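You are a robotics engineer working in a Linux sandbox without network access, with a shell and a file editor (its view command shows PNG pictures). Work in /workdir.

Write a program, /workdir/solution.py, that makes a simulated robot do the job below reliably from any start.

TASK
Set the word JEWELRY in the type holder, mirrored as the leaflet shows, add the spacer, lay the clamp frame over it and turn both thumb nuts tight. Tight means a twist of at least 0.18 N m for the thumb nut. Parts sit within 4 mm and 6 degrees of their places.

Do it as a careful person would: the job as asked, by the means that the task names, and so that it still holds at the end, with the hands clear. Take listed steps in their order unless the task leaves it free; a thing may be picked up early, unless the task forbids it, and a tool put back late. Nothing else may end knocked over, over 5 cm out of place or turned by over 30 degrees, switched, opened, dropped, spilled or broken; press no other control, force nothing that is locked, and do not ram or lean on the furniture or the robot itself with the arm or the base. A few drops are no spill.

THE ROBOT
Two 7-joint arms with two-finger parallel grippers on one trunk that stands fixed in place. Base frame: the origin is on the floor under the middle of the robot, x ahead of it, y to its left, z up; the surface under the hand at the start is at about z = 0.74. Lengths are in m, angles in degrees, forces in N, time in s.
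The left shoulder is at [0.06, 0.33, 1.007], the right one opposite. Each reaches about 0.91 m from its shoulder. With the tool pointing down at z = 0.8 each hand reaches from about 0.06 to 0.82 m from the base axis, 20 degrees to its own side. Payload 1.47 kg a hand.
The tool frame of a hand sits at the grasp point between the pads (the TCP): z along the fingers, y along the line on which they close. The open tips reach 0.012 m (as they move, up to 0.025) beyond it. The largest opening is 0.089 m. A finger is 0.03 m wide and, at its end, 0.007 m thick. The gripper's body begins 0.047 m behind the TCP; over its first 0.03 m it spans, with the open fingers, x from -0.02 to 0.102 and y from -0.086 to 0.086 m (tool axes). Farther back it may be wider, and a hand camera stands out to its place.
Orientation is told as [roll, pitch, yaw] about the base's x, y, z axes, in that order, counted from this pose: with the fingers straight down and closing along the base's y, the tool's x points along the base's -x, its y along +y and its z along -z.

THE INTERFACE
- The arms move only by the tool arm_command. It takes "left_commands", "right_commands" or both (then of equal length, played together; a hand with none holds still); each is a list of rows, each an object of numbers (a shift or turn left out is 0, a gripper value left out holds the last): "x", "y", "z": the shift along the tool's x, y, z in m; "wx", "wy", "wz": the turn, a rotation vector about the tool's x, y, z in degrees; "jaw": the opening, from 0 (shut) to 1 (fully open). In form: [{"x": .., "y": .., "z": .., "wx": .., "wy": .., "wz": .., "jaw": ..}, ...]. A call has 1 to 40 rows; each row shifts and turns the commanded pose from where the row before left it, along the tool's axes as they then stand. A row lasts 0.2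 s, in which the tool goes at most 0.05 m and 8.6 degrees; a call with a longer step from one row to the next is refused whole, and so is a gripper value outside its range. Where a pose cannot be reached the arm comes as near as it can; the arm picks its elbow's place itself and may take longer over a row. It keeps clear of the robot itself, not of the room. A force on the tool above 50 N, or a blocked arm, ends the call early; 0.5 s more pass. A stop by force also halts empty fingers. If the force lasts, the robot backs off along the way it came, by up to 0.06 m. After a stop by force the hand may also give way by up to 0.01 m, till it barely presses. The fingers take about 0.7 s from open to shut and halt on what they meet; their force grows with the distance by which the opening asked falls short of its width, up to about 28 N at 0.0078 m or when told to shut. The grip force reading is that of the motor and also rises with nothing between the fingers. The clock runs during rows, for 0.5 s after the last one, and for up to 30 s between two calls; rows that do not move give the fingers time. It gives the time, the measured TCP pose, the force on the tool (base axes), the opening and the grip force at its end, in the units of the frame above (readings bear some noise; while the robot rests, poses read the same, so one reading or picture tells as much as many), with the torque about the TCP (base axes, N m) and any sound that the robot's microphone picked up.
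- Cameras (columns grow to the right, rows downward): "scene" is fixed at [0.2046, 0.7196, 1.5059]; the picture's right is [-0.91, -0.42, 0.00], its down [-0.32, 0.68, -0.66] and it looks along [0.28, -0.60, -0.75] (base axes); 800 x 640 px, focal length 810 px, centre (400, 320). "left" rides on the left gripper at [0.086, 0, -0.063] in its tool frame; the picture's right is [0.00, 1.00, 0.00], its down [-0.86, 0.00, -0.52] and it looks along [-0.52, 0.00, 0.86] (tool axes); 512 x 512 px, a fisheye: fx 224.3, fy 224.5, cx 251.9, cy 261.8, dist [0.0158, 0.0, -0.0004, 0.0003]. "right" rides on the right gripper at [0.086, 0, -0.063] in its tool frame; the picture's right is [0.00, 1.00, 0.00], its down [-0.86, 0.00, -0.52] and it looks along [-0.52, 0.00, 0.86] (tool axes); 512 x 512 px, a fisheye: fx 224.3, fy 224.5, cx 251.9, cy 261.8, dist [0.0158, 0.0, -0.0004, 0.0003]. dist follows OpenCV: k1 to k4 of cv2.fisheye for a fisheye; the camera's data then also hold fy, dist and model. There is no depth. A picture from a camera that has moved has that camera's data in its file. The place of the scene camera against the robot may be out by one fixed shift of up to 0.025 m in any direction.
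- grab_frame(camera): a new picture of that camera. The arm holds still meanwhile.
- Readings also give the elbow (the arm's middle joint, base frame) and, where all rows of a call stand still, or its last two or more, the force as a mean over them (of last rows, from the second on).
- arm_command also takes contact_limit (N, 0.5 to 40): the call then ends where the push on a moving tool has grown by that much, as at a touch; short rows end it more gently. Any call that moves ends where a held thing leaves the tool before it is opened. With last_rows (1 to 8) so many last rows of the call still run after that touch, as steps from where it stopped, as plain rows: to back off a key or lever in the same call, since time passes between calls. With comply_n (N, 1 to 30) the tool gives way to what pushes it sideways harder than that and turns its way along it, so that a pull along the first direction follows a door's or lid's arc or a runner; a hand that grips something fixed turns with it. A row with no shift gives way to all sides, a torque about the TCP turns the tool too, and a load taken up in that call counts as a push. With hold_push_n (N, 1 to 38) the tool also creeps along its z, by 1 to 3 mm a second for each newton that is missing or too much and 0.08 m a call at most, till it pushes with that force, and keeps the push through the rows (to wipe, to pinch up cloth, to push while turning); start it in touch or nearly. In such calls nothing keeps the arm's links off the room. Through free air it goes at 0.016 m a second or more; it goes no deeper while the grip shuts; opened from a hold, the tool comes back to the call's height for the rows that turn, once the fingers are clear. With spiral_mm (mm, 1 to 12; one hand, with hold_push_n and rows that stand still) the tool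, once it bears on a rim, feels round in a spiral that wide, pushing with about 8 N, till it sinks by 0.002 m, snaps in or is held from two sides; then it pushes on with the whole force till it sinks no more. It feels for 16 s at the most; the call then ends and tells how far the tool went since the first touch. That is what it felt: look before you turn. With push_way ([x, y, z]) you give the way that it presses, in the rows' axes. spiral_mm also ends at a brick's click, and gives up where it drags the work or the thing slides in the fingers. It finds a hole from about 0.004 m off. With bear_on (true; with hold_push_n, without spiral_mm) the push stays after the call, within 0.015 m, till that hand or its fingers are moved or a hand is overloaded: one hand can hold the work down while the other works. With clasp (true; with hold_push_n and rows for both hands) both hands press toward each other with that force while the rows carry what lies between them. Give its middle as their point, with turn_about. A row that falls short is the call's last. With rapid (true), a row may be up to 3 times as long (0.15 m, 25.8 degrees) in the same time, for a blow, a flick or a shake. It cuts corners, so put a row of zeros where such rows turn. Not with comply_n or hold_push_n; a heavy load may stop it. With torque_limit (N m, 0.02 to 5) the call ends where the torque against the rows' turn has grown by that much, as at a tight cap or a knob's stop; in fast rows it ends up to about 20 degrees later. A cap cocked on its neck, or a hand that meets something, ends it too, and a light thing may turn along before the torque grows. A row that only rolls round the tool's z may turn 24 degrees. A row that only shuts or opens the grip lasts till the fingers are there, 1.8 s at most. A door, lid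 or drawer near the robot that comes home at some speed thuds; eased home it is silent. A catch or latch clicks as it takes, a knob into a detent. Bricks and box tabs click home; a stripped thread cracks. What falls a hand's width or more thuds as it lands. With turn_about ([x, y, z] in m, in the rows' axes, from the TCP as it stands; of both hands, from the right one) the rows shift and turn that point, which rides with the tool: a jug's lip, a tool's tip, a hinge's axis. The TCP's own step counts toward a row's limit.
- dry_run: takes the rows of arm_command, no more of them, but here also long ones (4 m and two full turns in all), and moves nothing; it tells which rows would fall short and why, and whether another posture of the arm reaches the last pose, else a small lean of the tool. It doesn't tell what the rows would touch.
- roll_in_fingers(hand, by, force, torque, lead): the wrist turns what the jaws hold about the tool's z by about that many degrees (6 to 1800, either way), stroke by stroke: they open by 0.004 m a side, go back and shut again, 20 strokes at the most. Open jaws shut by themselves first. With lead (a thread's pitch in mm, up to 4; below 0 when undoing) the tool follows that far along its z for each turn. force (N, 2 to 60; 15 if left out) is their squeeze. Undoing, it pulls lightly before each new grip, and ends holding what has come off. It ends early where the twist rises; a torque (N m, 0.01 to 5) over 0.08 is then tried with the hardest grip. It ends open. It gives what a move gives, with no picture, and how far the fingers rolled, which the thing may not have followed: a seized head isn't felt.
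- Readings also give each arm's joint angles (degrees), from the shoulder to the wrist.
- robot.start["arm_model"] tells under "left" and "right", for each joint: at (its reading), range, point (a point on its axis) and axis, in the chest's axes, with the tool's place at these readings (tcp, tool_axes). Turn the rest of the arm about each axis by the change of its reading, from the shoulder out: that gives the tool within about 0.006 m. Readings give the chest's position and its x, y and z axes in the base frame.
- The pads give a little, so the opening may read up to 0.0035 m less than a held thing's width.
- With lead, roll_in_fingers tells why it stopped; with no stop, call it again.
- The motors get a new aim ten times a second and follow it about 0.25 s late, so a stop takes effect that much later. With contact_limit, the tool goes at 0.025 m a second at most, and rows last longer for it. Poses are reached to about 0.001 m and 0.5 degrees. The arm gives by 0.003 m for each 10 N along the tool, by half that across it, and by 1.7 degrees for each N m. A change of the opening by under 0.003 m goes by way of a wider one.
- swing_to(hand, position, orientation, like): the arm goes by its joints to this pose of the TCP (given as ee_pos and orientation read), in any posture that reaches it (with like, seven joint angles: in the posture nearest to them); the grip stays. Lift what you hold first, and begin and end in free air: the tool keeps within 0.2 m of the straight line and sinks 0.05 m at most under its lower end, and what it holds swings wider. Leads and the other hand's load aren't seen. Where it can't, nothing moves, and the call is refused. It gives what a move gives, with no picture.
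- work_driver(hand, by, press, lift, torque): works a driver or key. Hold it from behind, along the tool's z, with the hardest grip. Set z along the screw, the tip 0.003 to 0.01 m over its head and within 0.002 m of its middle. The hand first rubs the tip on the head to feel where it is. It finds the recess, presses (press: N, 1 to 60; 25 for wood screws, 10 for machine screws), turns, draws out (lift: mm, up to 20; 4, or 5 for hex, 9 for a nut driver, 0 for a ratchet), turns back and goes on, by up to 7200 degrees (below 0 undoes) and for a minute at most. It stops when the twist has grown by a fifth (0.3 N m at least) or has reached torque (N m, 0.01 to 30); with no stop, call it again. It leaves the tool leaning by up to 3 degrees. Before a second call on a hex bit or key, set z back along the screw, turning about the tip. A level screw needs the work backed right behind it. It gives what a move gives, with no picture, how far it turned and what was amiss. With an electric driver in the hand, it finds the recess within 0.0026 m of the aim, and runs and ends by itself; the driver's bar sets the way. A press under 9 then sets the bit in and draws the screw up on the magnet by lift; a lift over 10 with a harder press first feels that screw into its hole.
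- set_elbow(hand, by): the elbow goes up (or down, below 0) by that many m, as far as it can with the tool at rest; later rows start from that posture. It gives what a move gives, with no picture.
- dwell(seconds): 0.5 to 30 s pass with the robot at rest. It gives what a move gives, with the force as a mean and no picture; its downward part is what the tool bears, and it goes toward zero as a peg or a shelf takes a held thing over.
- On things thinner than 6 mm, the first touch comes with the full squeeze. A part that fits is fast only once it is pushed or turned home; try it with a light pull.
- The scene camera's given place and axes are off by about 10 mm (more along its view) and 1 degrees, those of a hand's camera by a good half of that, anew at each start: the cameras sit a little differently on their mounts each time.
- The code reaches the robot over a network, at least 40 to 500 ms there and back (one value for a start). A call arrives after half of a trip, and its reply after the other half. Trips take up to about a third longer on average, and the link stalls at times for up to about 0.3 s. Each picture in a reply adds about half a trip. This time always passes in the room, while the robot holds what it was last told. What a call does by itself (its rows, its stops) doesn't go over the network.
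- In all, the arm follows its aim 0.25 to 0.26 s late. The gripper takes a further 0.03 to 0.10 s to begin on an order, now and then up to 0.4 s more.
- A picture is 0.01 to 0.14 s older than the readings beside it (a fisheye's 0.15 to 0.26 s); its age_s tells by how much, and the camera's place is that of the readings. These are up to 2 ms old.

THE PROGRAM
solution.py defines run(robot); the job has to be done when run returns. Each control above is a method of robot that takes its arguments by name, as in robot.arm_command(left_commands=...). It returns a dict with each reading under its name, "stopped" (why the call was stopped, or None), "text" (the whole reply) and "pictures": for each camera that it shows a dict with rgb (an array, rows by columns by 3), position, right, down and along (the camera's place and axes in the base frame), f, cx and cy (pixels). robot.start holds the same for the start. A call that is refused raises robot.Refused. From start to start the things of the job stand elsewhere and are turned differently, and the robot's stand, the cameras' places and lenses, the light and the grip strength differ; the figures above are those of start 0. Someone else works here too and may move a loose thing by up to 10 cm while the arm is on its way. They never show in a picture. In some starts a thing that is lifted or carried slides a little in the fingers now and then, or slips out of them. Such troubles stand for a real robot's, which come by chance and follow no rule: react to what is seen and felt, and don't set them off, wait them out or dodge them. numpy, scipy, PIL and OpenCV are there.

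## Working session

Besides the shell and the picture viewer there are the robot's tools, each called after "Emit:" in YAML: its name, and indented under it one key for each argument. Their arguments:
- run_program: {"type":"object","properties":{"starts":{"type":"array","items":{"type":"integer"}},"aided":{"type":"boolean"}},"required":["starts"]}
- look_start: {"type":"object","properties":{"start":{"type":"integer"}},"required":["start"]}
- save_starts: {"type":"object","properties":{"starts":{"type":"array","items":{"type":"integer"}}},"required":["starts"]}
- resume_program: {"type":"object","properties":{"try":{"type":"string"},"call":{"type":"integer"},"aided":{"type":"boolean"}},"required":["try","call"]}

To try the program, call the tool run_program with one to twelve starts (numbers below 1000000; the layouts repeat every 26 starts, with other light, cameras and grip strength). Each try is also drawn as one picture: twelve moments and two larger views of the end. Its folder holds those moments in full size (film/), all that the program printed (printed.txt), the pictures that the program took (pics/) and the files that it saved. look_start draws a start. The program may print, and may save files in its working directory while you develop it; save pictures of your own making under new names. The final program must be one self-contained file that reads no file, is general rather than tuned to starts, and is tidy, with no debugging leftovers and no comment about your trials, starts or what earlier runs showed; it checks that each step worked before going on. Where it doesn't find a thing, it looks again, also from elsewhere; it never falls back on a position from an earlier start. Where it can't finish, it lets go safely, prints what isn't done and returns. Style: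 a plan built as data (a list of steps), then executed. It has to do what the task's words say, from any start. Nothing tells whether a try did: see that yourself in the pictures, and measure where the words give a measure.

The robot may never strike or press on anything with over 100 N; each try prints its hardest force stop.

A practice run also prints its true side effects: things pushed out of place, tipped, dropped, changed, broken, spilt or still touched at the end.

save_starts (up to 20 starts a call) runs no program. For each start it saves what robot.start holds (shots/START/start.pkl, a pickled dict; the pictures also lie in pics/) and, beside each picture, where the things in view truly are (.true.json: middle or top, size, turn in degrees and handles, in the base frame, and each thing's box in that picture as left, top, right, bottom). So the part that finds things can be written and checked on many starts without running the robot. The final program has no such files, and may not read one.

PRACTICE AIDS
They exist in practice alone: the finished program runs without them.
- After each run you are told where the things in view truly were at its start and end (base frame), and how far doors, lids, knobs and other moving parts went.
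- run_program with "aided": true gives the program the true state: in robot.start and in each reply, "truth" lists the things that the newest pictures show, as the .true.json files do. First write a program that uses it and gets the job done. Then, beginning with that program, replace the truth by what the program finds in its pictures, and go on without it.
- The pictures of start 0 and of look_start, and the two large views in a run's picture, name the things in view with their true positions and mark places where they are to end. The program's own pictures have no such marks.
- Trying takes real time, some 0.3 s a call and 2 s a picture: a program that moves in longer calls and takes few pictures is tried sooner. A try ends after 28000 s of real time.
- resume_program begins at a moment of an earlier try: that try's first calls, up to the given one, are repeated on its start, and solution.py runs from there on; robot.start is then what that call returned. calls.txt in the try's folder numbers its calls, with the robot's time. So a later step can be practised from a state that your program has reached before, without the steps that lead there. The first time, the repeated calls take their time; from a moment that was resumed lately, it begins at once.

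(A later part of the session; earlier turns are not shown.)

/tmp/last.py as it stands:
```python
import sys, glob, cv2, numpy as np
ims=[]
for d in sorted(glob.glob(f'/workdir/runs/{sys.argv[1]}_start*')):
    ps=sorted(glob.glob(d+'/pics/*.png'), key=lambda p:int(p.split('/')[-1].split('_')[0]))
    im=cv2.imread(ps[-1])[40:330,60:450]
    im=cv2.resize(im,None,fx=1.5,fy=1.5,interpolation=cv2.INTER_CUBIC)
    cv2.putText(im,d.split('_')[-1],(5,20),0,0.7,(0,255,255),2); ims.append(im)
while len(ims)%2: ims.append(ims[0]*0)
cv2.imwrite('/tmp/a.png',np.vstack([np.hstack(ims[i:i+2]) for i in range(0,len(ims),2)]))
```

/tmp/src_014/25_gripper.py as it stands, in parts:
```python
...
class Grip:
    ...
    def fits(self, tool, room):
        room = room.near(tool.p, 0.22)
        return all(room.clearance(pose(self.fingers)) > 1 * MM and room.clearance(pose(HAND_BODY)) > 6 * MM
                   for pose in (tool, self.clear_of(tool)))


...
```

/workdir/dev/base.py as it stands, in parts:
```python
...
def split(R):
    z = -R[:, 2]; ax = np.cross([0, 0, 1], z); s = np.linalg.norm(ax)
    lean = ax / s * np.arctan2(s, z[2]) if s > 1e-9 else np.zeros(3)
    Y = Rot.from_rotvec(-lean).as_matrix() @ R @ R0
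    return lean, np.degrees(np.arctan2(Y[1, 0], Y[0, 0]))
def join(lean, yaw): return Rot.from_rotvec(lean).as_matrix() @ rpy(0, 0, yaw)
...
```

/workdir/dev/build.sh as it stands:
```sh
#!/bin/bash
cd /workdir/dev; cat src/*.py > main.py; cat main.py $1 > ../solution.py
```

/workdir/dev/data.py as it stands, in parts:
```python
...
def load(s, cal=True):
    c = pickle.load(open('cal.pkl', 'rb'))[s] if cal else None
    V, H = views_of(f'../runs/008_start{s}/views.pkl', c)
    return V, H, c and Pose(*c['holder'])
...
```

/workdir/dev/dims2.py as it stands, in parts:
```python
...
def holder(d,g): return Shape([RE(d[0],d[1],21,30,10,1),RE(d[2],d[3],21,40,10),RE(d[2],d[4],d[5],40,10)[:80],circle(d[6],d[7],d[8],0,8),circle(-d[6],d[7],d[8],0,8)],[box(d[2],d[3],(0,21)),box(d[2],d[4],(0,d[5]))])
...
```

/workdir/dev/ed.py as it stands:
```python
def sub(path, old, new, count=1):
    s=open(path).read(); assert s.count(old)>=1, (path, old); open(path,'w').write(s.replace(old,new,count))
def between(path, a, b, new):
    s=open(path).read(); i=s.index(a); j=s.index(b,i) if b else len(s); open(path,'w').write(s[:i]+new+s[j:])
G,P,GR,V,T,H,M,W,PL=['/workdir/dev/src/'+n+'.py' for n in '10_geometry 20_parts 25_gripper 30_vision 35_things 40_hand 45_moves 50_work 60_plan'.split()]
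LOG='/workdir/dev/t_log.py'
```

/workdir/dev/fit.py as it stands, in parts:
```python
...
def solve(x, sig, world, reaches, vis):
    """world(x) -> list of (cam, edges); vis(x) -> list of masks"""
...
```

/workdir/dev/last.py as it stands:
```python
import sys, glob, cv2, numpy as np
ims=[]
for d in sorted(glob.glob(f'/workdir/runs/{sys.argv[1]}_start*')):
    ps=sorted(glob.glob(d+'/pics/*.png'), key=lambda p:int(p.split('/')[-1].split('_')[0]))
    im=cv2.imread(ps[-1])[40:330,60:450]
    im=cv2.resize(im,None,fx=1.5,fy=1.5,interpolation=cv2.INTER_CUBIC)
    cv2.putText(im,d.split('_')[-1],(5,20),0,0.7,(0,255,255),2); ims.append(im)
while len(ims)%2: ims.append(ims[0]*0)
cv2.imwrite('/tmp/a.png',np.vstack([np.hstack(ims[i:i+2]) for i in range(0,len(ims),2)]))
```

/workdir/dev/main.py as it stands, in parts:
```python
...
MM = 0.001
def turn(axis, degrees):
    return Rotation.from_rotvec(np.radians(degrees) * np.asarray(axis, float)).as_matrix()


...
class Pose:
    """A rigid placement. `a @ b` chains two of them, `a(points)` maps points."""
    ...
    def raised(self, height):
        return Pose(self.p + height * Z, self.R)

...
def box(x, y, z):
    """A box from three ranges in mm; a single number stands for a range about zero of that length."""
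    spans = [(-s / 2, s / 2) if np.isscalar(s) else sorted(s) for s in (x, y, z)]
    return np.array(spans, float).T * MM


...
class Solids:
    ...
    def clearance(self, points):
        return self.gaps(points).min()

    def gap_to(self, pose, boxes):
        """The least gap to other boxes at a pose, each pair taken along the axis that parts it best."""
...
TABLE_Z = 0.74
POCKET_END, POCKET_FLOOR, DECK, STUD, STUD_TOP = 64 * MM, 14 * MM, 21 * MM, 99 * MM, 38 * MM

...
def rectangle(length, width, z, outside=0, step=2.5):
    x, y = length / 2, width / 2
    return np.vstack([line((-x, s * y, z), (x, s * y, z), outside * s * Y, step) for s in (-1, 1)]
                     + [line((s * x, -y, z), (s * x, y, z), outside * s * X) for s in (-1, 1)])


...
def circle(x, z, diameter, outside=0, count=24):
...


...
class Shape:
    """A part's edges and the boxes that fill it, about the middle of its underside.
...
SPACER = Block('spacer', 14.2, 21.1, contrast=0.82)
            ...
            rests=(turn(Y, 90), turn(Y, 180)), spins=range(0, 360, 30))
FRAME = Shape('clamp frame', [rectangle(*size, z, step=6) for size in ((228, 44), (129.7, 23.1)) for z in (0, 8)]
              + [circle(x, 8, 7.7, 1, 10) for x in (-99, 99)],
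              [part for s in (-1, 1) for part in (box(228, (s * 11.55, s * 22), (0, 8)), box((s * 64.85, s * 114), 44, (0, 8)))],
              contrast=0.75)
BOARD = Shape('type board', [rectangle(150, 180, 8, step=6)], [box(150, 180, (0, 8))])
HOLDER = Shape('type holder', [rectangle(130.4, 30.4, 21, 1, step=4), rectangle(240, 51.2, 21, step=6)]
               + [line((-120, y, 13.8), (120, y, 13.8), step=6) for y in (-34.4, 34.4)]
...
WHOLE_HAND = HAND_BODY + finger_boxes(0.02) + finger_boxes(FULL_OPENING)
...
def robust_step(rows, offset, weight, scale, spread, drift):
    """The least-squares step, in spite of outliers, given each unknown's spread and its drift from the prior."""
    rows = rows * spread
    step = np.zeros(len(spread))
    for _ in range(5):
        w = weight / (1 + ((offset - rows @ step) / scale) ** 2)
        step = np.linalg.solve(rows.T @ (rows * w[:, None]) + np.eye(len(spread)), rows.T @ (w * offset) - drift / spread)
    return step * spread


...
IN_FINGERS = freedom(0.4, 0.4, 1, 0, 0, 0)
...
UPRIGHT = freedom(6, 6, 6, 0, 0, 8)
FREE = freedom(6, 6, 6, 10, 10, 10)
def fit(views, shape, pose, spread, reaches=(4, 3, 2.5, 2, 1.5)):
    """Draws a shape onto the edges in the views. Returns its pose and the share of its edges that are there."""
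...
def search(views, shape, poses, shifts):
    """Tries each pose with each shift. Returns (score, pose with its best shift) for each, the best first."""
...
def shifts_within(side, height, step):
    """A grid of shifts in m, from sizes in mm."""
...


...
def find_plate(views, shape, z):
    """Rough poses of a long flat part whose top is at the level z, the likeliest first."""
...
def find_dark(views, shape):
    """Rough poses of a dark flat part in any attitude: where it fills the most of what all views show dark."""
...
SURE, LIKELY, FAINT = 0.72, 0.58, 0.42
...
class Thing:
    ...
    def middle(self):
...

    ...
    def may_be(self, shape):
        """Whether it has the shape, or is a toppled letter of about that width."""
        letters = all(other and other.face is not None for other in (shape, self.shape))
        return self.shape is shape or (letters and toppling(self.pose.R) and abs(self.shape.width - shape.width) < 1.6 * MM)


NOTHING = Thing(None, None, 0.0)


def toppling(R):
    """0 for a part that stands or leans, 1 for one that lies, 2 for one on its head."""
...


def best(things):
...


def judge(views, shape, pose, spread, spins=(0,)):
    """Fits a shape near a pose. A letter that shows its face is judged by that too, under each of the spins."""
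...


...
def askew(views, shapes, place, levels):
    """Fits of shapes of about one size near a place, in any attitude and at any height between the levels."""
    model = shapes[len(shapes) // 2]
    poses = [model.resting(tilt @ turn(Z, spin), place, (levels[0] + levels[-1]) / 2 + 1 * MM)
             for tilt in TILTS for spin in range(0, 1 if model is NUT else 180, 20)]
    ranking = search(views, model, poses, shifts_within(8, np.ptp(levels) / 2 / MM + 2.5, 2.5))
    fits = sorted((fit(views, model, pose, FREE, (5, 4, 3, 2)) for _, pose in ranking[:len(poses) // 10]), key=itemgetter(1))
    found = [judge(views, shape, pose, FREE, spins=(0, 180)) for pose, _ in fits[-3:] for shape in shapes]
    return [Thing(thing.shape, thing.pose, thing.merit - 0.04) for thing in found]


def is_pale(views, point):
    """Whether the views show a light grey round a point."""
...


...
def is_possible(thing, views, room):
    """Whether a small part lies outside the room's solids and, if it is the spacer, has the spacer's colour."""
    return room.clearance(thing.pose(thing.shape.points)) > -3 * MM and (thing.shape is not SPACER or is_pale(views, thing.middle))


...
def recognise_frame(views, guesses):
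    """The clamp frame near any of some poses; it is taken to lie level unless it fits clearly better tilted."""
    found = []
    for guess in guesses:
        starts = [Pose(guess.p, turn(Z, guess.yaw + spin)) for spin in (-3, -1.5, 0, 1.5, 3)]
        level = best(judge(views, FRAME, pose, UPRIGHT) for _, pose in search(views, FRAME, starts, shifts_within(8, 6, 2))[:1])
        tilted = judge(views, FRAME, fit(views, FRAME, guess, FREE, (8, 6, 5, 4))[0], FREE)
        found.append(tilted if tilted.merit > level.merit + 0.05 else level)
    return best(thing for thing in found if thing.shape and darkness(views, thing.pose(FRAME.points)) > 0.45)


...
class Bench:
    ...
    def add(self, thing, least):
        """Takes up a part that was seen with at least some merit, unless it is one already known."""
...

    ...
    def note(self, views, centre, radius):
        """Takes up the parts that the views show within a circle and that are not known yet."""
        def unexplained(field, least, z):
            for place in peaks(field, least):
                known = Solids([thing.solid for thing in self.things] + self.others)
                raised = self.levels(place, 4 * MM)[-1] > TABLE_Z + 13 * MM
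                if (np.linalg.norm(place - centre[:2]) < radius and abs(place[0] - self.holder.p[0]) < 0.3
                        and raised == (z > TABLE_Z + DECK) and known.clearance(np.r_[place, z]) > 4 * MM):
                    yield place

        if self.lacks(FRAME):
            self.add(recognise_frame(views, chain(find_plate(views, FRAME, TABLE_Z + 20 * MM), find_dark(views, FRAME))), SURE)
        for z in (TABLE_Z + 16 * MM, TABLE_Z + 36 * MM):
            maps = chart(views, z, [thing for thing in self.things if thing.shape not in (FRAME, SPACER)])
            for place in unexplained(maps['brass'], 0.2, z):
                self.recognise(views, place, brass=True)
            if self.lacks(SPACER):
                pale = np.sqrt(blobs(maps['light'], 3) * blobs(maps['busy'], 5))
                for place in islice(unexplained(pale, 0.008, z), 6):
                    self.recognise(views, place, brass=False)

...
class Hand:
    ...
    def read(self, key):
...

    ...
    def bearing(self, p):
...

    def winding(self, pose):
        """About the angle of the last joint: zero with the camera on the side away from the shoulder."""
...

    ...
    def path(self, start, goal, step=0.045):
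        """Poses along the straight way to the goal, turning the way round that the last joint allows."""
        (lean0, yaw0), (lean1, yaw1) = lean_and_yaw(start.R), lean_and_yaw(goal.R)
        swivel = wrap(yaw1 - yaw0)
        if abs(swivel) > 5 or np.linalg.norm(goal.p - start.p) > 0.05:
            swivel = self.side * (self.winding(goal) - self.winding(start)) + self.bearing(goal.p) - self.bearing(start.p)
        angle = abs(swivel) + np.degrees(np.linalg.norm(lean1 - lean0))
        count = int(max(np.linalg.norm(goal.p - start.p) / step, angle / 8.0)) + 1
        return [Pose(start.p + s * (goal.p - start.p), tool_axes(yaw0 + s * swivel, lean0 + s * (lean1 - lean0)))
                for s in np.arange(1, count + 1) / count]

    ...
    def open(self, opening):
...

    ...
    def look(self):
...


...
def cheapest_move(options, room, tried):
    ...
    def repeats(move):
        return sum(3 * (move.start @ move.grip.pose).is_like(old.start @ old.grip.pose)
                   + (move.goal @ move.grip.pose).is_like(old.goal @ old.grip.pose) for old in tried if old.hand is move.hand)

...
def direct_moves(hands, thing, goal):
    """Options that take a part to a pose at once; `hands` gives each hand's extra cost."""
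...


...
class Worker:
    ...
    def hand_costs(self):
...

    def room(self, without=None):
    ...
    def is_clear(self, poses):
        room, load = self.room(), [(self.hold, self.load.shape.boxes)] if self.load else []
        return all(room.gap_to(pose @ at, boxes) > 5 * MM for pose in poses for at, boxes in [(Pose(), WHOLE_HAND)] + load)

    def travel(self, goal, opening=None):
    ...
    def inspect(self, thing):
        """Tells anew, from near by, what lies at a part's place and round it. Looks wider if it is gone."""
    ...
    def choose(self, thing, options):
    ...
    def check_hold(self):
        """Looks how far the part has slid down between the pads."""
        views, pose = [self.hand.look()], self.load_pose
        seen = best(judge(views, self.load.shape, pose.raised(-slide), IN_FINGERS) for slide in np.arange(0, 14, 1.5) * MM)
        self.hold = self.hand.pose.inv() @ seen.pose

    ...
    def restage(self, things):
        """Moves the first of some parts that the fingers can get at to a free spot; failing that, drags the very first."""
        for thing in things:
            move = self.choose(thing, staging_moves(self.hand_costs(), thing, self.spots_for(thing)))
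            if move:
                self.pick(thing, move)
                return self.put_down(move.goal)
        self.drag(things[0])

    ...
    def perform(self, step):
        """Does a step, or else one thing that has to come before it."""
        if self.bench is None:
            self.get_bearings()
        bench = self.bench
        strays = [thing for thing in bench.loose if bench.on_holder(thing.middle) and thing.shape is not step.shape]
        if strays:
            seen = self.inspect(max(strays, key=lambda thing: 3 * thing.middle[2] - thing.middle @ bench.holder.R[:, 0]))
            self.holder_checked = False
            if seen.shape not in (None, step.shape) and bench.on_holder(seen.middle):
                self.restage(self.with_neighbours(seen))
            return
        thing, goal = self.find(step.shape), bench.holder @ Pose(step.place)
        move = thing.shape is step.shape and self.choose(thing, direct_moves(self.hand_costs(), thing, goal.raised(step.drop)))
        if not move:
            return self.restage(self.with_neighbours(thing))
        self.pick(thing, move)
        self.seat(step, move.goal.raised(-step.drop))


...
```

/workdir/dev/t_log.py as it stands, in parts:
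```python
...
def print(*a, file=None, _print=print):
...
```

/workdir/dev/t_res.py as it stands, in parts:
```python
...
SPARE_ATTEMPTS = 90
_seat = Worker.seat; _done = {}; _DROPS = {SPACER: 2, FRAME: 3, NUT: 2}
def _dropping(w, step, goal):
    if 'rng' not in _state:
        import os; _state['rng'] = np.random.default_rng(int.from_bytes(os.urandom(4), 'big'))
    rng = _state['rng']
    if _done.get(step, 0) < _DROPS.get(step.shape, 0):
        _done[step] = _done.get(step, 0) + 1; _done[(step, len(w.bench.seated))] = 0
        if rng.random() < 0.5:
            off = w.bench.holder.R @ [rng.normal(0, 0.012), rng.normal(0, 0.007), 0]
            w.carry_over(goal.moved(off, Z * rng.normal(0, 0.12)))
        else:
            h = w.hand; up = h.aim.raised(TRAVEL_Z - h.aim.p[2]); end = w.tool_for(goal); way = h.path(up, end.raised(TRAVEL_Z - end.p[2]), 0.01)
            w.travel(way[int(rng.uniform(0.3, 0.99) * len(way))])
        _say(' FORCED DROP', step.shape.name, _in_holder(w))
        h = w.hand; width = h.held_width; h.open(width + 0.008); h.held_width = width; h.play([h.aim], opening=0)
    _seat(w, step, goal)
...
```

View /tmp/a.png

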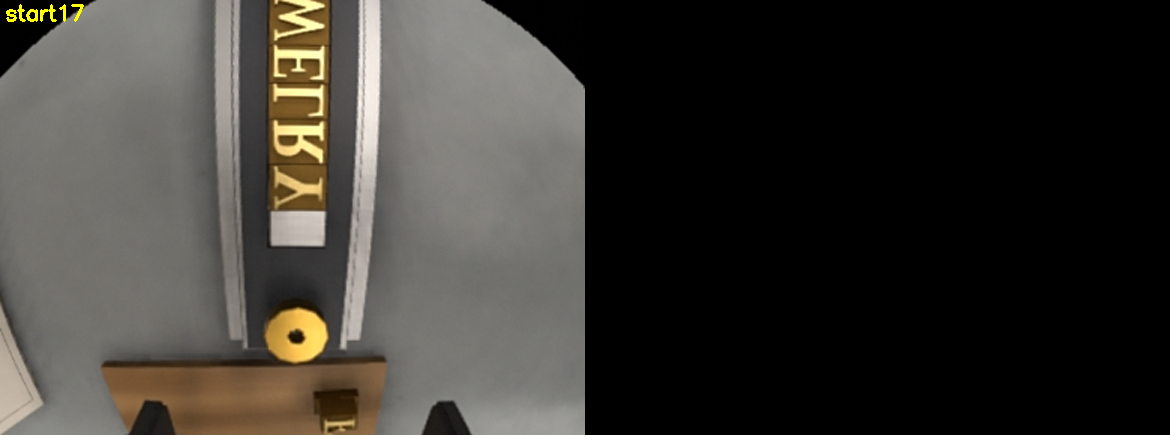

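```bash
cd /workdir/dev; ./build.sh; python3 - <<'E'
import ast, collections, re
src=open('main.py').read(); t=ast.parse(src)
names=collections.Counter(re.findall(r'[A-Za-z_]\w*', src))
defs=set()
for n in ast.walk(t):
    if isinstance(n,(ast.FunctionDef,ast.ClassDef)): defs.add(n.name)
    if isinstance(n,ast.Name) and isinstance(n.ctx,ast.Store): defs.add(n.id)
    if isinstance(n,ast.Attribute) and isinstance(n.ctx,ast.Store): defs.add(n.attr)
    if isinstance(n,(ast.Import,ast.ImportFrom)): defs|={a.asname or a.name for a in n.names}
print('unused',[d for d in defs if names[d]<2])
for i,l in enumerate(src.split('\n'),1):
    if len(l)>120: print(i,len(l),l.strip()[:70])
print(len(src.split('\n')))
E
```

```text
unused ['run', '__matmul__', '__call__', 'STUD_TOP']
248 125 NUT = Shape('thumb nut', [circle(0, 14, 26.3), circle(0, 14, 6.25, 1, 
253 129 [part for s in (-1, 1) for part in (box(228, (s * 11.55, s * 22), (0, 
482 122 step = np.linalg.solve(rows.T @ (rows * w[:, None]) + np.eye(len(sprea
718 124 return self.shape is shape or (letters and toppling(self.pose.R) and a
756 125 fits = sorted((fit(views, model, pose, FREE, (5, 4, 3, 2)) for _, pose
777 131 return room.clearance(thing.pose(thing.shape.points)) > -3 * MM and (t
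798 128 level = best(judge(views, FRAME, pose, UPRIGHT) for _, pose in search(
890 127 self.add(recognise_frame(views, chain(find_plate(views, FRAME, TABLE_Z
1058 122 swivel = self.side * (self.winding(goal) - self.winding(start)) + self
1161 126 + (move.goal @ move.grip.pose).is_like(old.goal @ old.grip.pose) for o
1237 126 PROBES = [radius * MM * turn(Z, 360 * k / count)[:, 0] for radius, cou
1279 123 return all(room.gap_to(pose @ at, boxes) > 5 * MM for pose in poses fo
1457 123 seen = best(judge(views, self.load.shape, pose.raised(-slide), IN_FING
1491 123 """Moves the first of some parts that the fingers can get at to a free
1621 121 seen = self.inspect(max(strays, key=lambda thing: 3 * thing.middle[2] 
1627 127 move = thing.shape is step.shape and self.choose(thing, direct_moves(s
1681
```

```bash
cd /workdir/dev; export OMP_NUM_THREADS=1; cat > /tmp/e.py <<'E'
import sys; sys.path.insert(0,'/workdir/dev')
from ed import *
sub(P,"POCKET_END, POCKET_FLOOR, DECK, STUD, STUD_TOP = 64 * MM, 14 * MM, 21 * MM, 99 * MM, 38 * MM","POCKET_END, POCKET_FLOOR, DECK, STUD = 64 * MM, 14 * MM, 21 * MM, 99 * MM")
sub(P,"NUT = Shape('thumb nut', [circle(0, 14, 26.3),","NUT = Shape('thumb nut',\n            [circle(0, 14, 26.3),")
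between(P,"FRAME = Shape(","BOARD = ",'''FRAME = Shape('clamp frame',
              [rectangle(*size, z, step=6) for size in ((228, 44), (129.7, 23.1)) for z in (0, 8)]
              + [circle(x, 8, 7.7, 1, 10) for x in (-99, 99)],
              [box(228, (s * 11.55, s * 22), (0, 8)) for s in (-1, 1)]
              + [box((s * 64.85, s * 114), 44, (0, 8)) for s in (-1, 1)], contrast=0.75)
''')
sub(V,"""        step = np.linalg.solve(rows.T @ (rows * w[:, None]) + np.eye(len(spread)), rows.T @ (w * offset) - drift / spread)""","""        normal = rows.T @ (rows * w[:, None]) + np.eye(len(spread))
        step = np.linalg.solve(normal, rows.T @ (w * offset) - drift / spread)""")
between(T,"        letters = all(other","NOTHING = ",'''        letters = all(other and other.face is not None for other in (shape, self.shape))
        unread = letters and toppling(self.pose.R) and abs(self.shape.width - shape.width) < 1.6 * MM
        return self.shape is shape or unread


''')
sub(T,"""    fits = sorted((fit(views, model, pose, FREE, (5, 4, 3, 2)) for _, pose in ranking[:len(poses) // 10]), key=itemgetter(1))
    found = [judge(views, shape, pose, FREE, spins=(0, 180)) for pose, _ in fits[-3:] for shape in shapes]
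""","""    fits = [fit(views, model, pose, FREE, (5, 4, 3, 2)) for _, pose in ranking[:len(poses) // 10]]
    found = [judge(views, shape, pose, FREE, spins=(0, 180))
             for pose, _ in sorted(fits, key=itemgetter(1))[-3:] for shape in shapes]
""")
sub(T,"""    return room.clearance(thing.pose(thing.shape.points)) > -3 * MM and (thing.shape is not SPACER or is_pale(views, thing.middle))""","""    return (room.clearance(thing.pose(thing.shape.points)) > -3 * MM
            and (thing.shape is not SPACER or is_pale(views, thing.middle)))""")
sub(T,"""        level = best(judge(views, FRAME, pose, UPRIGHT) for _, pose in search(views, FRAME, starts, shifts_within(8, 6, 2))[:1])
""","""        ranking = search(views, FRAME, starts, shifts_within(8, 6, 2))
        level = best(judge(views, FRAME, pose, UPRIGHT) for _, pose in ranking[:1])
""")
sub(T,"""            self.add(recognise_frame(views, chain(find_plate(views, FRAME, TABLE_Z + 20 * MM), find_dark(views, FRAME))), SURE)
""","""            guesses = chain(find_plate(views, FRAME, TABLE_Z + 20 * MM), find_dark(views, FRAME))
            self.add(recognise_frame(views, guesses), SURE)
""")
sub(H,"""            swivel = self.side * (self.winding(goal) - self.winding(start)) + self.bearing(goal.p) - self.bearing(start.p)
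""","""            swivel = (self.side * (self.winding(goal) - self.winding(start))
                      + self.bearing(goal.p) - self.bearing(start.p))
""")
sub(M,"""old.goal @ old.grip.pose) for old in tried if old.hand is move.hand)""","""old.goal @ old.grip.pose)
                   for old in tried if old.hand is move.hand)""")
sub(W,"""PROBES = [radius * MM * turn(Z, 360 * k / count)[:, 0] for""","""PROBES = [radius * MM * turn(Z, 360 * k / count)[:, 0]
          for""")
sub(W,"""        room, load = self.room(), [(self.hold, self.load.shape.boxes)] if self.load else []
        return all(room.gap_to(pose @ at, boxes) > 5 * MM for pose in poses for at, boxes in [(Pose(), WHOLE_HAND)] + load)
""","""        room, moving = self.room(), [(Pose(), WHOLE_HAND)] + ([(self.hold, self.load.shape.boxes)] if self.load else [])
        return all(room.gap_to(pose @ at, boxes) > 5 * MM for pose in poses for at, boxes in moving)
""")
sub(W,"""        views, pose = [self.hand.look()], self.load_pose
        seen = best(judge(views, self.load.shape, pose.raised(-slide), IN_FINGERS) for slide in np.arange(0, 14, 1.5) * MM)
""","""        views, pose, slides = [self.hand.look()], self.load_pose, np.arange(0, 14, 1.5) * MM
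        seen = best(judge(views, self.load.shape, pose.raised(-slide), IN_FINGERS) for slide in slides)
""")
sub(W,'''"""Moves the first of some parts that the fingers can get at to a free spot; failing that, drags the very first."""''','''"""Moves the first of some parts that can be gripped to a free spot. If none can, the first one is dragged."""''')
sub(W,"""            seen = self.inspect(max(strays, key=lambda thing: 3 * thing.middle[2] - thing.middle @ bench.holder.R[:, 0]))
""","""            seen = self.inspect(max(strays, key=lambda thing: thing.middle @ (3 * Z - bench.holder.R[:, 0])))
""")
sub(W,"""        move = thing.shape is step.shape and self.choose(thing, direct_moves(self.hand_costs(), thing, goal.raised(step.drop)))
""","""        options = direct_moves(self.hand_costs(), thing, goal.raised(step.drop))
        move = thing.shape is step.shape and self.choose(thing, options)
""")
E
python3 /tmp/e.py; ./build.sh; awk 'length>120{print FILENAME": "FNR}' main.py; grep -n -B3 "^def dragging_moves\|^# -----.* the work\|^# ------.* the bench" main.py | cut -c1-60; python3 o1.py 019_start16 019_start22 013_start20 014_start11 010_start6
```

```text
694-            hand.mount = hand.mount.moved(*step[6 + 6 * 
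695-    return holder, np.mean(weight * np.exp(-0.5 * ((offs
696-
697:# ------------------------------------------------------
--
1223-
1224-
1225-
1226:def dragging_moves(hands, thing, fixtures):
--
1235-        cost = hands[hand] + hand.strain(thing.pose @ g
1236-        yield cost, Move(hand, grip, thing.pose, thing.
1237-
1238:# -----------------------------------------------------
019_start16 n 14 42s askew 5 []
019_start22 n 13 42s askew 5 []
013_start20 n 13 43s askew 5 ['letter j t90->letter J m0.75 d1.0 t89']
014_start11 n 13 46s askew 5 []
010_start6 n 14 47s askew 7 ['letter l t90->letter F m0.83 d0.9 t90']
```

```bash
cd /workdir/dev; cat > build.sh <<'E'
#!/bin/bash
cd /workdir/dev
python3 - <<'P'
import glob, re
s = '\n\n\n'.join(open(f).read().strip('\n') for f in sorted(glob.glob('src/*.py'))) + '\n'
open('main.py', 'w').write(re.sub(r'\n{4,}', '\n\n\n', s))
P
cat main.py $1 > ../solution.py
E
./build.sh; cmp main.py ../solution.py && python3 -c "import ast;ast.parse(open('main.py').read())" && wc main.py; rm -rf src_022_backup; cp -r src src_022_backup
```

```text
 1694 10283 84039 main.py
```

Emit:
run_program:
  starts: [25,26,27,32]

```text
start 25: the program ran to its end; ended at 1087 s after 424 calls; force stops 0; side effects: none; picture: runs/022_start25/film.png
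truly, at the start (base frame, m): letter j type middle [0.447, 0.25, 0.752], turned 12.0 degrees; letter e type middle [0.796, 0.214, 0.752], turned -158.0 degrees; letter w type middle [0.677, 0.023, 0.753], turned -10.0 degrees; letter e type middle [0.697, 0.341, 0.752], turned -177.0 degrees; letter l type middle [0.538, 0.203, 0.76], turned 118.0 degrees; letter r type middle [0.457, -0.011, 0.752], turned 2.0 degrees; letter y type middle [0.647, 0.325, 0.752], turned -129.0 degrees; spacer middle [0.697, -0.058, 0.75], turned -90.0 degrees; clamp frame middle [0.599, -0.297, 0.756], turned 7.0 degrees; thumb nut middle [0.611, -0.205, 0.747], turned 116.0 degrees; thumb nut middle [0.403, -0.101, 0.747], turned 37.0 degrees; letter f type middle [0.527, 0.161, 0.76], turned -87.0 degrees; type board middle [0.585, 0.213, 0.744], turned -89.0 degrees; type holder middle [0.584, 0.0, 0.759], turned -90.0 degrees; letter p type middle [0.645, 0.214, 0.76], turned -88.0 degrees; frame rest middle [0.599, -0.297, 0.746], turned -83.0 degrees
truly, at the end (base frame, m): letter j type middle [0.584, -0.058, 0.766], turned -90.0 degrees; letter e type middle [0.584, -0.007, 0.766], turned -90.0 degrees; letter w type middle [0.584, -0.026, 0.766], turned -90.0 degrees; letter e type middle [0.584, -0.045, 0.766], turned -90.0 degrees; letter l type middle [0.584, 0.007, 0.766], turned -90.0 degrees; letter r type middle [0.584, 0.022, 0.766], turned -90.0 degrees; letter y type middle [0.584, 0.039, 0.766], turned -90.0 degrees; spacer middle [0.584, 0.055, 0.764], turned -90.0 degrees; clamp frame middle [0.584, 0.0, 0.766], turned 90.0 degrees; thumb nut middle [0.584, 0.099, 0.777], turned 168.0 degrees; thumb nut middle [0.584, -0.099, 0.777], turned 34.0 degrees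; ring box middle [0.564, -0.43, 0.757], turned -104.0 degrees; ring pad middle [0.554, -0.515, 0.749], turned -95.0 degrees; ring box middle [0.559, -0.6, 0.757], turned -84.0 degrees; frame rest middle [0.599, -0.297, 0.746], turned -83.0 degrees; earring box middle [0.681, -0.425, 0.765], turned 97.0 degrees
Trying again: the part has slipped out of the fingers.

start 26: the program ran to its end; ended at 1159 s after 496 calls; force stops 0; side effects: none; picture: runs/022_start26/film.png
truly, at the start (base frame, m): letter j type middle [0.715, 0.272, 0.752], turned -86.0 degrees; letter e type middle [0.44, 0.207, 0.752], turned -118.0 degrees; letter w type middle [0.36, 0.416, 0.753], turned -141.0 degrees; letter e type middle [0.661, 0.434, 0.753], turned 93.0 degrees; letter l type middle [0.369, 0.334, 0.752], turned 8.0 degrees; letter r type middle [0.691, 0.222, 0.752], turned 71.0 degrees; letter y type middle [0.719, 0.151, 0.752], turned -161.0 degrees; spacer middle [0.448, 0.147, 0.75], turned 161.0 degrees; clamp frame middle [0.613, -0.147, 0.756], turned 13.0 degrees; thumb nut middle [0.639, 0.114, 0.747], turned -150.0 degrees; thumb nut middle [0.402, -0.039, 0.747], turned -87.0 degrees; type holder middle [0.534, 0.1, 0.759], turned -90.0 degrees; frame rest middle [0.613, -0.147, 0.746], turned -77.0 degrees; letter f type middle [0.504, 0.28, 0.76], turned -88.0 degrees; type board middle [0.564, 0.33, 0.744], turned -90.0 degrees; letter p type middle [0.624, 0.33, 0.76], turned -89.0 degrees
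truly, at the end (base frame, m): letter j type middle [0.534, 0.042, 0.766], turned -90.0 degrees; letter e type middle [0.534, 0.056, 0.766], turned -90.0 degrees; letter w type middle [0.535, 0.075, 0.766], turned -90.0 degrees; letter e type middle [0.535, 0.094, 0.766], turned -90.0 degrees; letter l type middle [0.534, 0.108, 0.766], turned -90.0 degrees; letter r type middle [0.534, 0.123, 0.766], turned -90.0 degrees; letter y type middle [0.534, 0.14, 0.766], turned -90.0 degrees; spacer middle [0.534, 0.156, 0.764], turned 90.0 degrees; clamp frame middle [0.535, 0.1, 0.766], turned 90.0 degrees; thumb nut middle [0.534, 0.001, 0.777], turned 89.0 degrees; thumb nut middle [0.534, 0.199, 0.777], turned 88.0 degrees; ring box middle [0.509, -0.5, 0.757], turned -84.0 degrees; ring pad middle [0.504, -0.415, 0.749], turned -95.0 degrees; ring box middle [0.514, -0.33, 0.757], turned -104.0 degrees; letter f type middle [0.504, 0.28, 0.76], turned -88.0 degrees; type board middle [0.564, 0.33, 0.744], turned -90.0 degrees
Trying again: the letter R is no longer where it was.
Trying again: the part has slipped out of the fingers.
Trying again: the part has slipped out of the fingers.
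Trying again: the part has slipped out of the fingers.

start 27: the program ran to its end; ended at 943 s after 402 calls; force stops 0; side effects: none; picture: runs/022_start27/film.png
truly, at the start (base frame, m): letter j type middle [0.429, 0.16, 0.752], turned -43.0 degrees; letter e type middle [0.609, -0.146, 0.752], turned -114.0 degrees; letter w type middle [0.778, 0.155, 0.753], turned 40.0 degrees; letter e type middle [0.505, 0.186, 0.76], turned -150.0 degrees; letter l type middle [0.633, -0.1, 0.752], turned 148.0 degrees; letter r type middle [0.631, 0.028, 0.752], turned 27.0 degrees; letter y type middle [0.391, 0.234, 0.752], turned -101.0 degrees; spacer middle [0.7, -0.379, 0.75], turned -137.0 degrees; clamp frame middle [0.625, -0.275, 0.756], turned 3.0 degrees; thumb nut middle [0.672, -0.201, 0.747], turned -70.0 degrees; thumb nut middle [0.382, -0.162, 0.747], turned -163.0 degrees; letter f type middle [0.525, 0.151, 0.76], turned -87.0 degrees; type holder middle [0.534, -0.05, 0.759], turned -90.0 degrees; type board middle [0.585, 0.201, 0.744], turned -89.0 degrees; frame rest middle [0.625, -0.275, 0.746], turned -87.0 degrees; letter p type middle [0.645, 0.202, 0.76], turned -88.0 degrees
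truly, at the end (base frame, m): letter j type middle [0.534, -0.108, 0.766], turned -90.0 degrees; letter e type middle [0.534, -0.095, 0.766], turned -90.0 degrees; letter w type middle [0.534, -0.076, 0.766], turned -90.0 degrees; letter e type middle [0.534, -0.057, 0.766], turned -90.0 degrees; letter l type middle [0.534, -0.043, 0.766], turned -90.0 degrees; letter r type middle [0.534, -0.028, 0.766], turned -90.0 degrees; letter y type middle [0.534, -0.01, 0.766], turned -90.0 degrees; thumb nut middle [0.533, -0.149, 0.777], turned -166.0 degrees; ring box middle [0.514, -0.48, 0.757], turned -104.0 degrees; ring pad middle [0.504, -0.565, 0.749], turned -95.0 degrees; earring box middle [0.631, -0.475, 0.765], turned 97.0 degrees; ring box middle [0.509, -0.65, 0.757], turned -84.0 degrees; earring pad middle [0.619, -0.56, 0.748], turned -86.0 degrees; earring box middle [0.624, -0.645, 0.754], turned -95.0 degrees; frame rest middle [0.625, -0.275, 0.746], turned -87.0 degrees; type board middle [0.585, 0.201, 0.744], turned -89.0 degrees

start 32: the program ran to its end; ended at 1490 s after 684 calls; force stops 0; side effects: none; picture: runs/022_start32/film.png
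truly, at the start (base frame, m): letter j type middle [0.631, 0.265, 0.76], turned -114.0 degrees; letter e type middle [0.711, 0.107, 0.752], turned -104.0 degrees; letter w type middle [0.491, 0.303, 0.752], turned -114.0 degrees; letter e type middle [0.649, -0.105, 0.752], turned 15.0 degrees; letter l type middle [0.592, 0.376, 0.747], turned 44.0 degrees; letter r type middle [0.574, 0.403, 0.752], turned -7.0 degrees; letter y type middle [0.565, 0.021, 0.752], turned 98.0 degrees; spacer middle [0.769, -0.08, 0.75], turned 82.0 degrees; clamp frame middle [0.623, -0.243, 0.756], turned 30.0 degrees; thumb nut middle [0.471, 0.088, 0.747], turned 157.0 degrees; thumb nut middle [0.72, -0.085, 0.747], turned 69.0 degrees; letter f type middle [0.604, 0.23, 0.76], turned -88.0 degrees; ring box middle [0.609, -0.55, 0.757], turned -84.0 degrees; ring pad middle [0.604, -0.465, 0.749], turned -95.0 degrees; ring box middle [0.614, -0.38, 0.757], turned -104.0 degrees; type board middle [0.664, 0.28, 0.744], turned -90.0 degrees
truly, at the end (base frame, m): letter j type middle [0.634, -0.008, 0.766], turned -90.0 degrees; letter e type middle [0.634, 0.043, 0.766], turned -90.0 degrees; letter w type middle [0.634, 0.024, 0.766], turned -90.0 degrees; letter e type middle [0.634, 0.005, 0.766], turned -90.0 degrees; letter l type middle [0.634, 0.058, 0.766], turned -90.0 degrees; letter r type middle [0.634, 0.073, 0.766], turned -90.0 degrees; letter y type middle [0.634, 0.09, 0.766], turned -90.0 degrees; spacer middle [0.634, 0.106, 0.764], turned 90.0 degrees; clamp frame middle [0.634, 0.051, 0.766], turned 90.0 degrees; thumb nut middle [0.634, 0.149, 0.777], turned 175.0 degrees; thumb nut middle [0.634, -0.049, 0.777], turned -85.0 degrees; ring pad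 middle [0.604, -0.465, 0.749], turned -95.0 degrees; ring box middle [0.614, -0.38, 0.757], turned -104.0 degrees; ring box middle [0.609, -0.55, 0.757], turned -84.0 degrees; letter f type middle [0.604, 0.23, 0.76], turned -88.0 degrees; earring pad middle [0.719, -0.46, 0.748], turned -86.0 degrees
Trying again: the letter E is no longer where it was.
Trying again: the part has slipped out of the fingers.
Trying again: the fingers did not get hold of the letter E.
Trying again: the fingers did not get hold of the letter E.
Trying again: the part has slipped out of the fingers.
Trying again: the part has slipped out of the fingers.
```

```bash
cd /workdir/dev; python3 last.py 022
```

```text
(no output)
```

View /tmp/a.png

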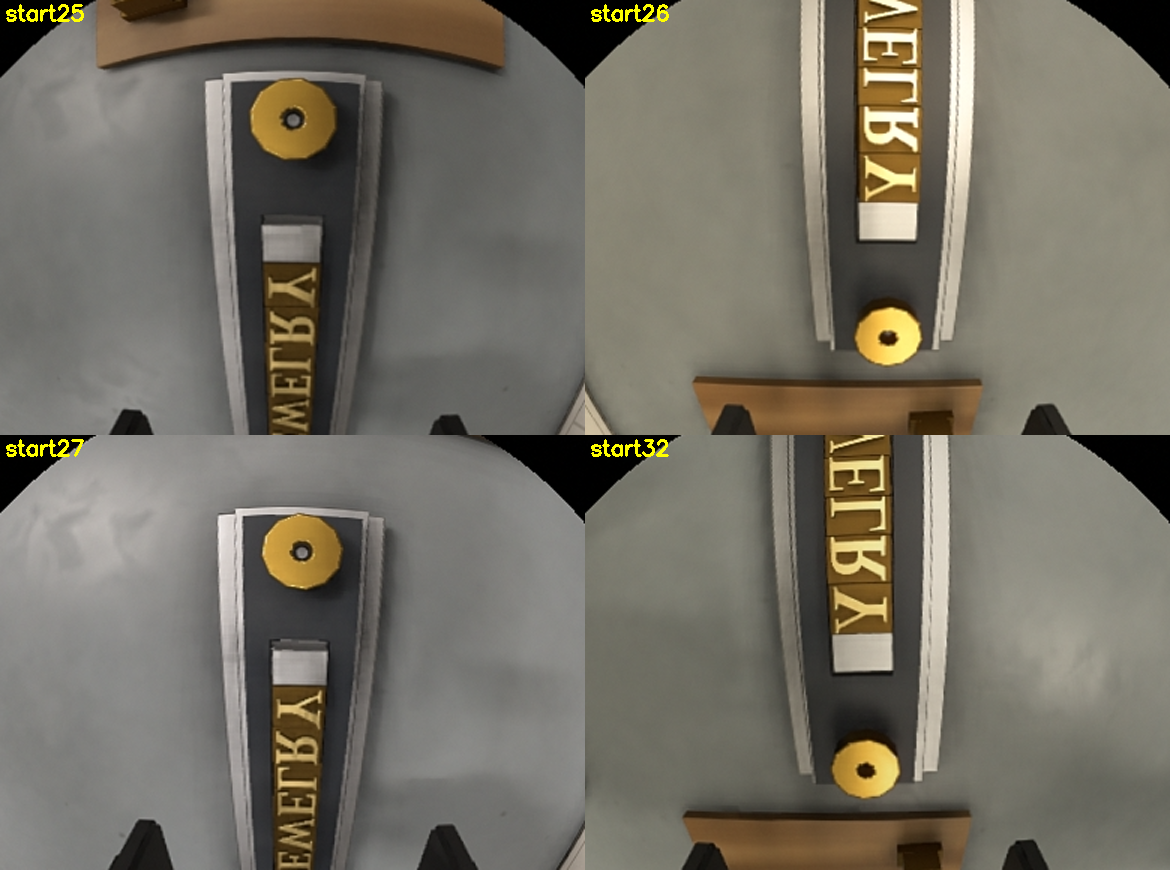

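```bash
cd /workdir/dev; ls ../runs/022_start32/pics | grep -c png; cat > cs.py <<'E'
import sys, glob, cv2, numpy as np
d,a,b=sys.argv[1],int(sys.argv[2]),int(sys.argv[3]); s=float(sys.argv[4]) if len(sys.argv)>4 else 0.5
ps=[p for p in sorted(glob.glob(f'/workdir/runs/{d}/pics/*.png'), key=lambda p:int(p.split('/')[-1].split('_')[0])) if not p.split('/')[-1].startswith('000')]
ims=[]
for k in range(a,min(b,len(ps))):
    im=cv2.resize(cv2.imread(ps[k])[60:420,70:430],None,fx=s,fy=s,interpolation=cv2.INTER_AREA if s<1 else cv2.INTER_CUBIC)
    cv2.putText(im,'%d %s'%(k,ps[k].split('/')[-1][:5]),(3,14),0,0.5,(0,255,255),1); ims.append(im)
n=int(1600/ims[0].shape[1])
while len(ims)%n: ims.append(ims[0]*0)
cv2.imwrite('/tmp/a.png',np.vstack([np.hstack(ims[i:i+n]) for i in range(0,len(ims),n)]))
E
python3 cs.py 022_start32 20 84 0.55
```

```text
145
```

View /tmp/a.png

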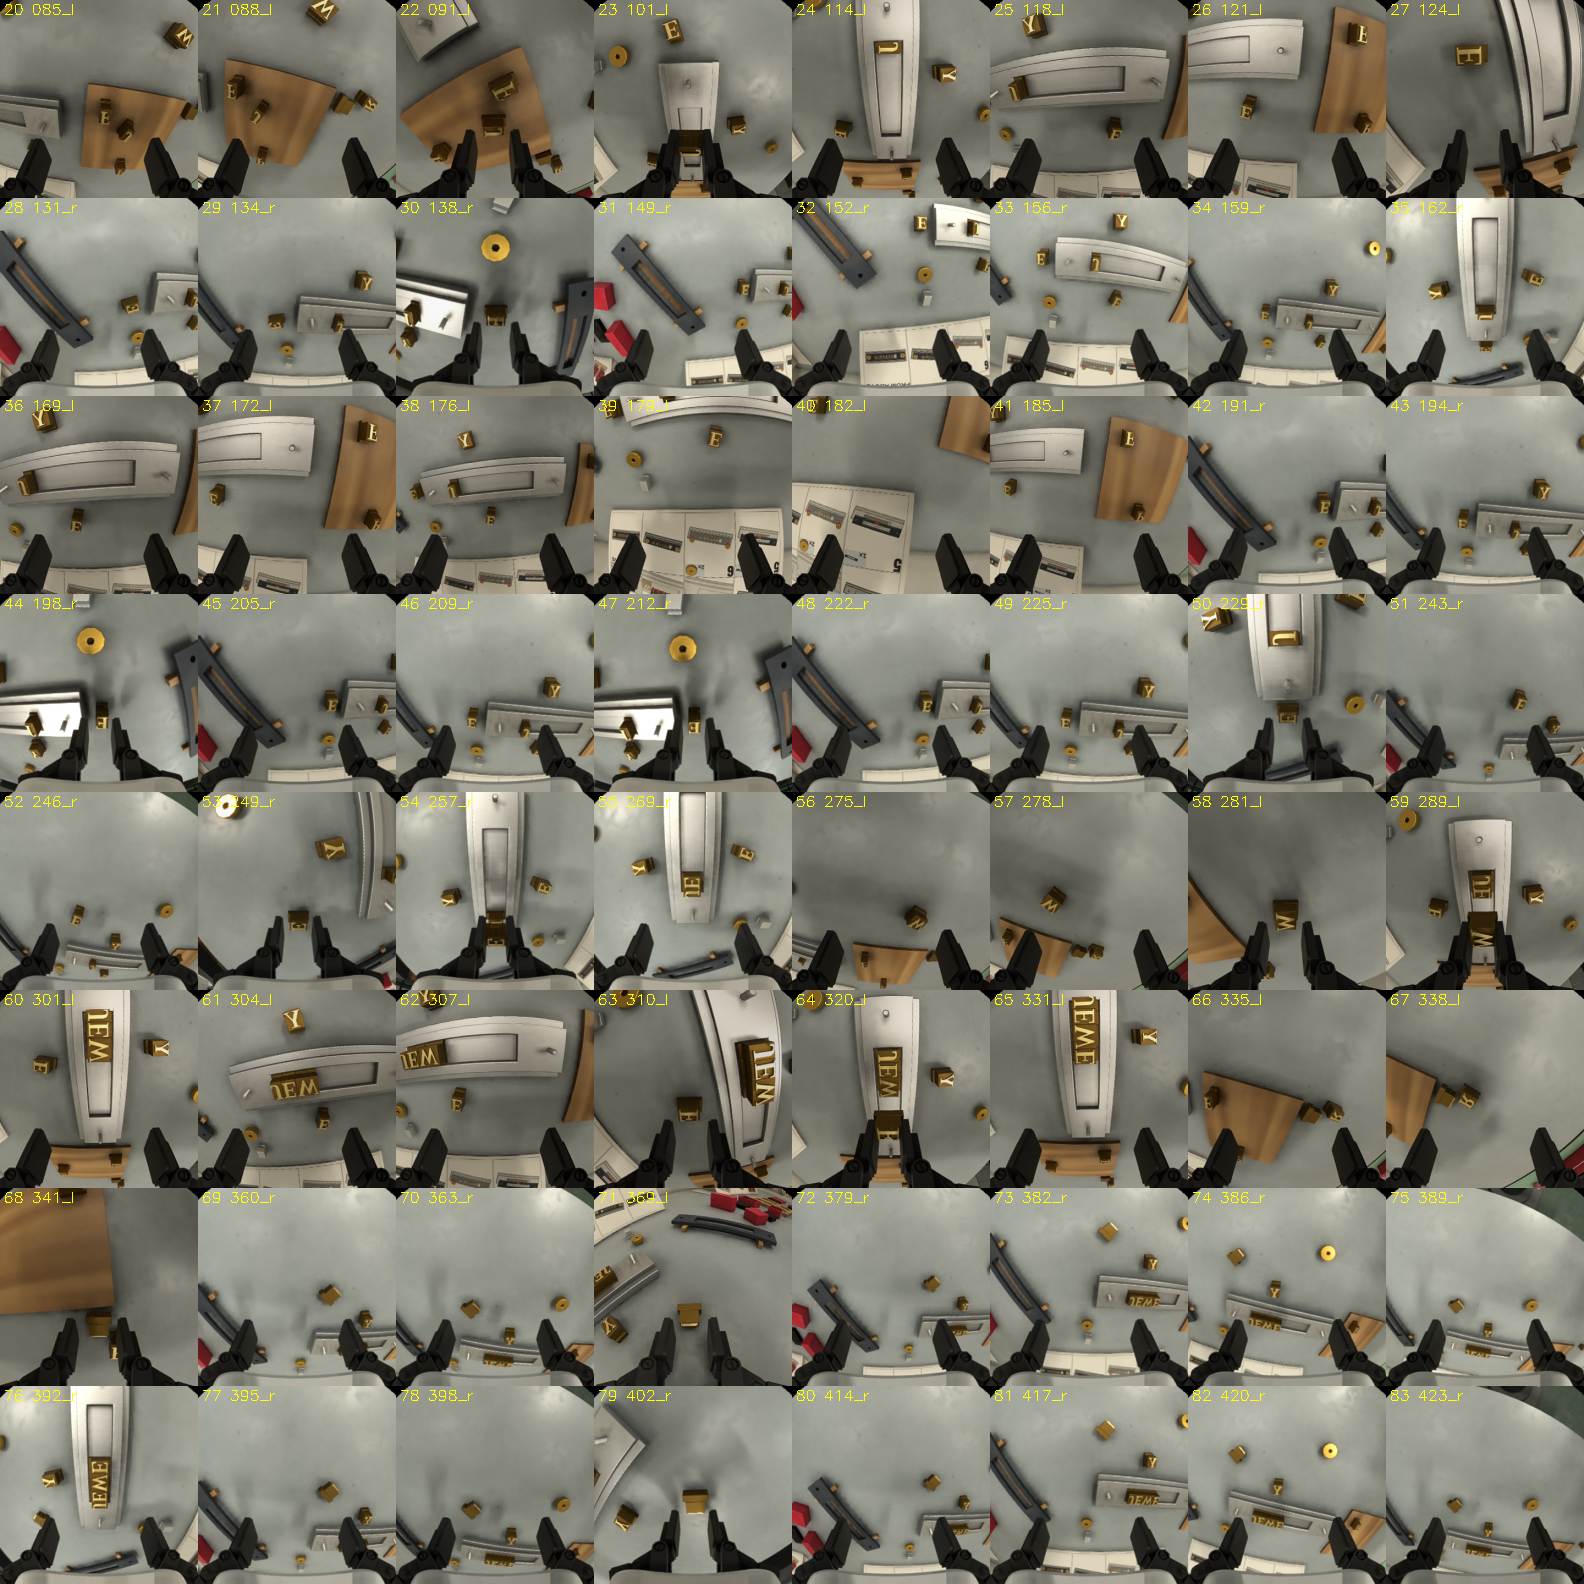

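```bash
cd /workdir/dev; sed -i 's/off = w.bench.holder.R @ \[rng.normal(0, 0.012), rng.normal(0, 0.007), 0\]/off = w.bench.holder.R @ [rng.normal(0, 0.012), rng.normal(0, 0.010), 0]/; s/_DROPS = {SPACER: 2, FRAME: 3, NUT: 2}/_DROPS = {SPACER: 3, FRAME: 4, NUT: 2}/' t_drop2.py; cat t_log.py t_state.py t_drop2.py > t_res.py; ./build.sh t_res.py
```

```text
(no output)
```

Emit:
resume_program:
  try: "019_start16"
  call: 354
  aided: true

```text
start 16: the program ran to its end; ended at 1840 s after 631 calls; force stops 0; side effects: none; picture: runs/023_start16/film.png
truly, at the start (base frame, m): letter j type middle [0.541, 0.329, 0.752], turned -142.0 degrees; letter e type middle [0.754, 0.333, 0.752], turned 103.0 degrees; letter w type middle [0.465, 0.029, 0.753], turned -162.0 degrees; letter e type middle [0.403, 0.139, 0.753], turned -82.0 degrees; letter l type middle [0.69, -0.18, 0.752], turned -1.0 degrees; letter r type middle [0.435, 0.098, 0.752], turned -139.0 degrees; letter y type middle [0.665, -0.028, 0.752], turned 6.0 degrees; spacer middle [0.502, -0.086, 0.75], turned -116.0 degrees; clamp frame middle [0.675, -0.289, 0.756], turned 20.0 degrees; thumb nut middle [0.673, -0.084, 0.747], turned -84.0 degrees; thumb nut middle [0.722, -0.093, 0.747], turned -116.0 degrees; letter f type middle [0.554, 0.18, 0.76], turned -88.0 degrees; type holder middle [0.584, 0.0, 0.759], turned -90.0 degrees; ring box middle [0.564, -0.43, 0.757], turned -104.0 degrees; frame rest middle [0.675, -0.289, 0.746], turned -70.0 degrees; type board middle [0.614, 0.23, 0.744], turned -90.0 degrees
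truly, at the end (base frame, m): letter j type middle [0.584, -0.058, 0.766], turned -90.0 degrees; letter e type middle [0.584, -0.007, 0.766], turned -90.0 degrees; letter w type middle [0.584, -0.026, 0.766], turned -90.0 degrees; letter e type middle [0.584, -0.045, 0.766], turned -90.0 degrees; letter l type middle [0.584, 0.008, 0.766], turned -90.0 degrees; letter r type middle [0.584, 0.023, 0.766], turned -90.0 degrees; letter y type middle [0.584, 0.04, 0.766], turned -90.0 degrees; spacer middle [0.584, 0.056, 0.764], turned -90.0 degrees; clamp frame middle [0.584, 0.0, 0.766], turned -90.0 degrees; thumb nut middle [0.584, 0.099, 0.777], turned 36.0 degrees; thumb nut middle [0.584, -0.099, 0.777], turned -131.0 degrees; ring box middle [0.564, -0.43, 0.757], turned -104.0 degrees; ring pad middle [0.554, -0.515, 0.749], turned -95.0 degrees; ring box middle [0.559, -0.6, 0.757], turned -84.0 degrees; earring box middle [0.681, -0.425, 0.765], turned 97.0 degrees; earring pad middle [0.669, -0.51, 0.748], turned -86.0 degrees
Trying again: the part has slipped out of the fingers.
Trying again: the part has slipped out of the fingers.
Trying again: the part has slipped out of the fingers.
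Trying again: the part has slipped out of the fingers.
Trying again: the part has slipped out of the fingers.
Trying again: the part has slipped out of the fingers.
Trying again: the part has slipped out of the fingers.
Trying again: the part has slipped out of the fingers.
Trying again: the part has slipped out of the fingers.
Trying again: the part has slipped out of the fingers.
Trying again: the part has slipped out of the fingers.
```

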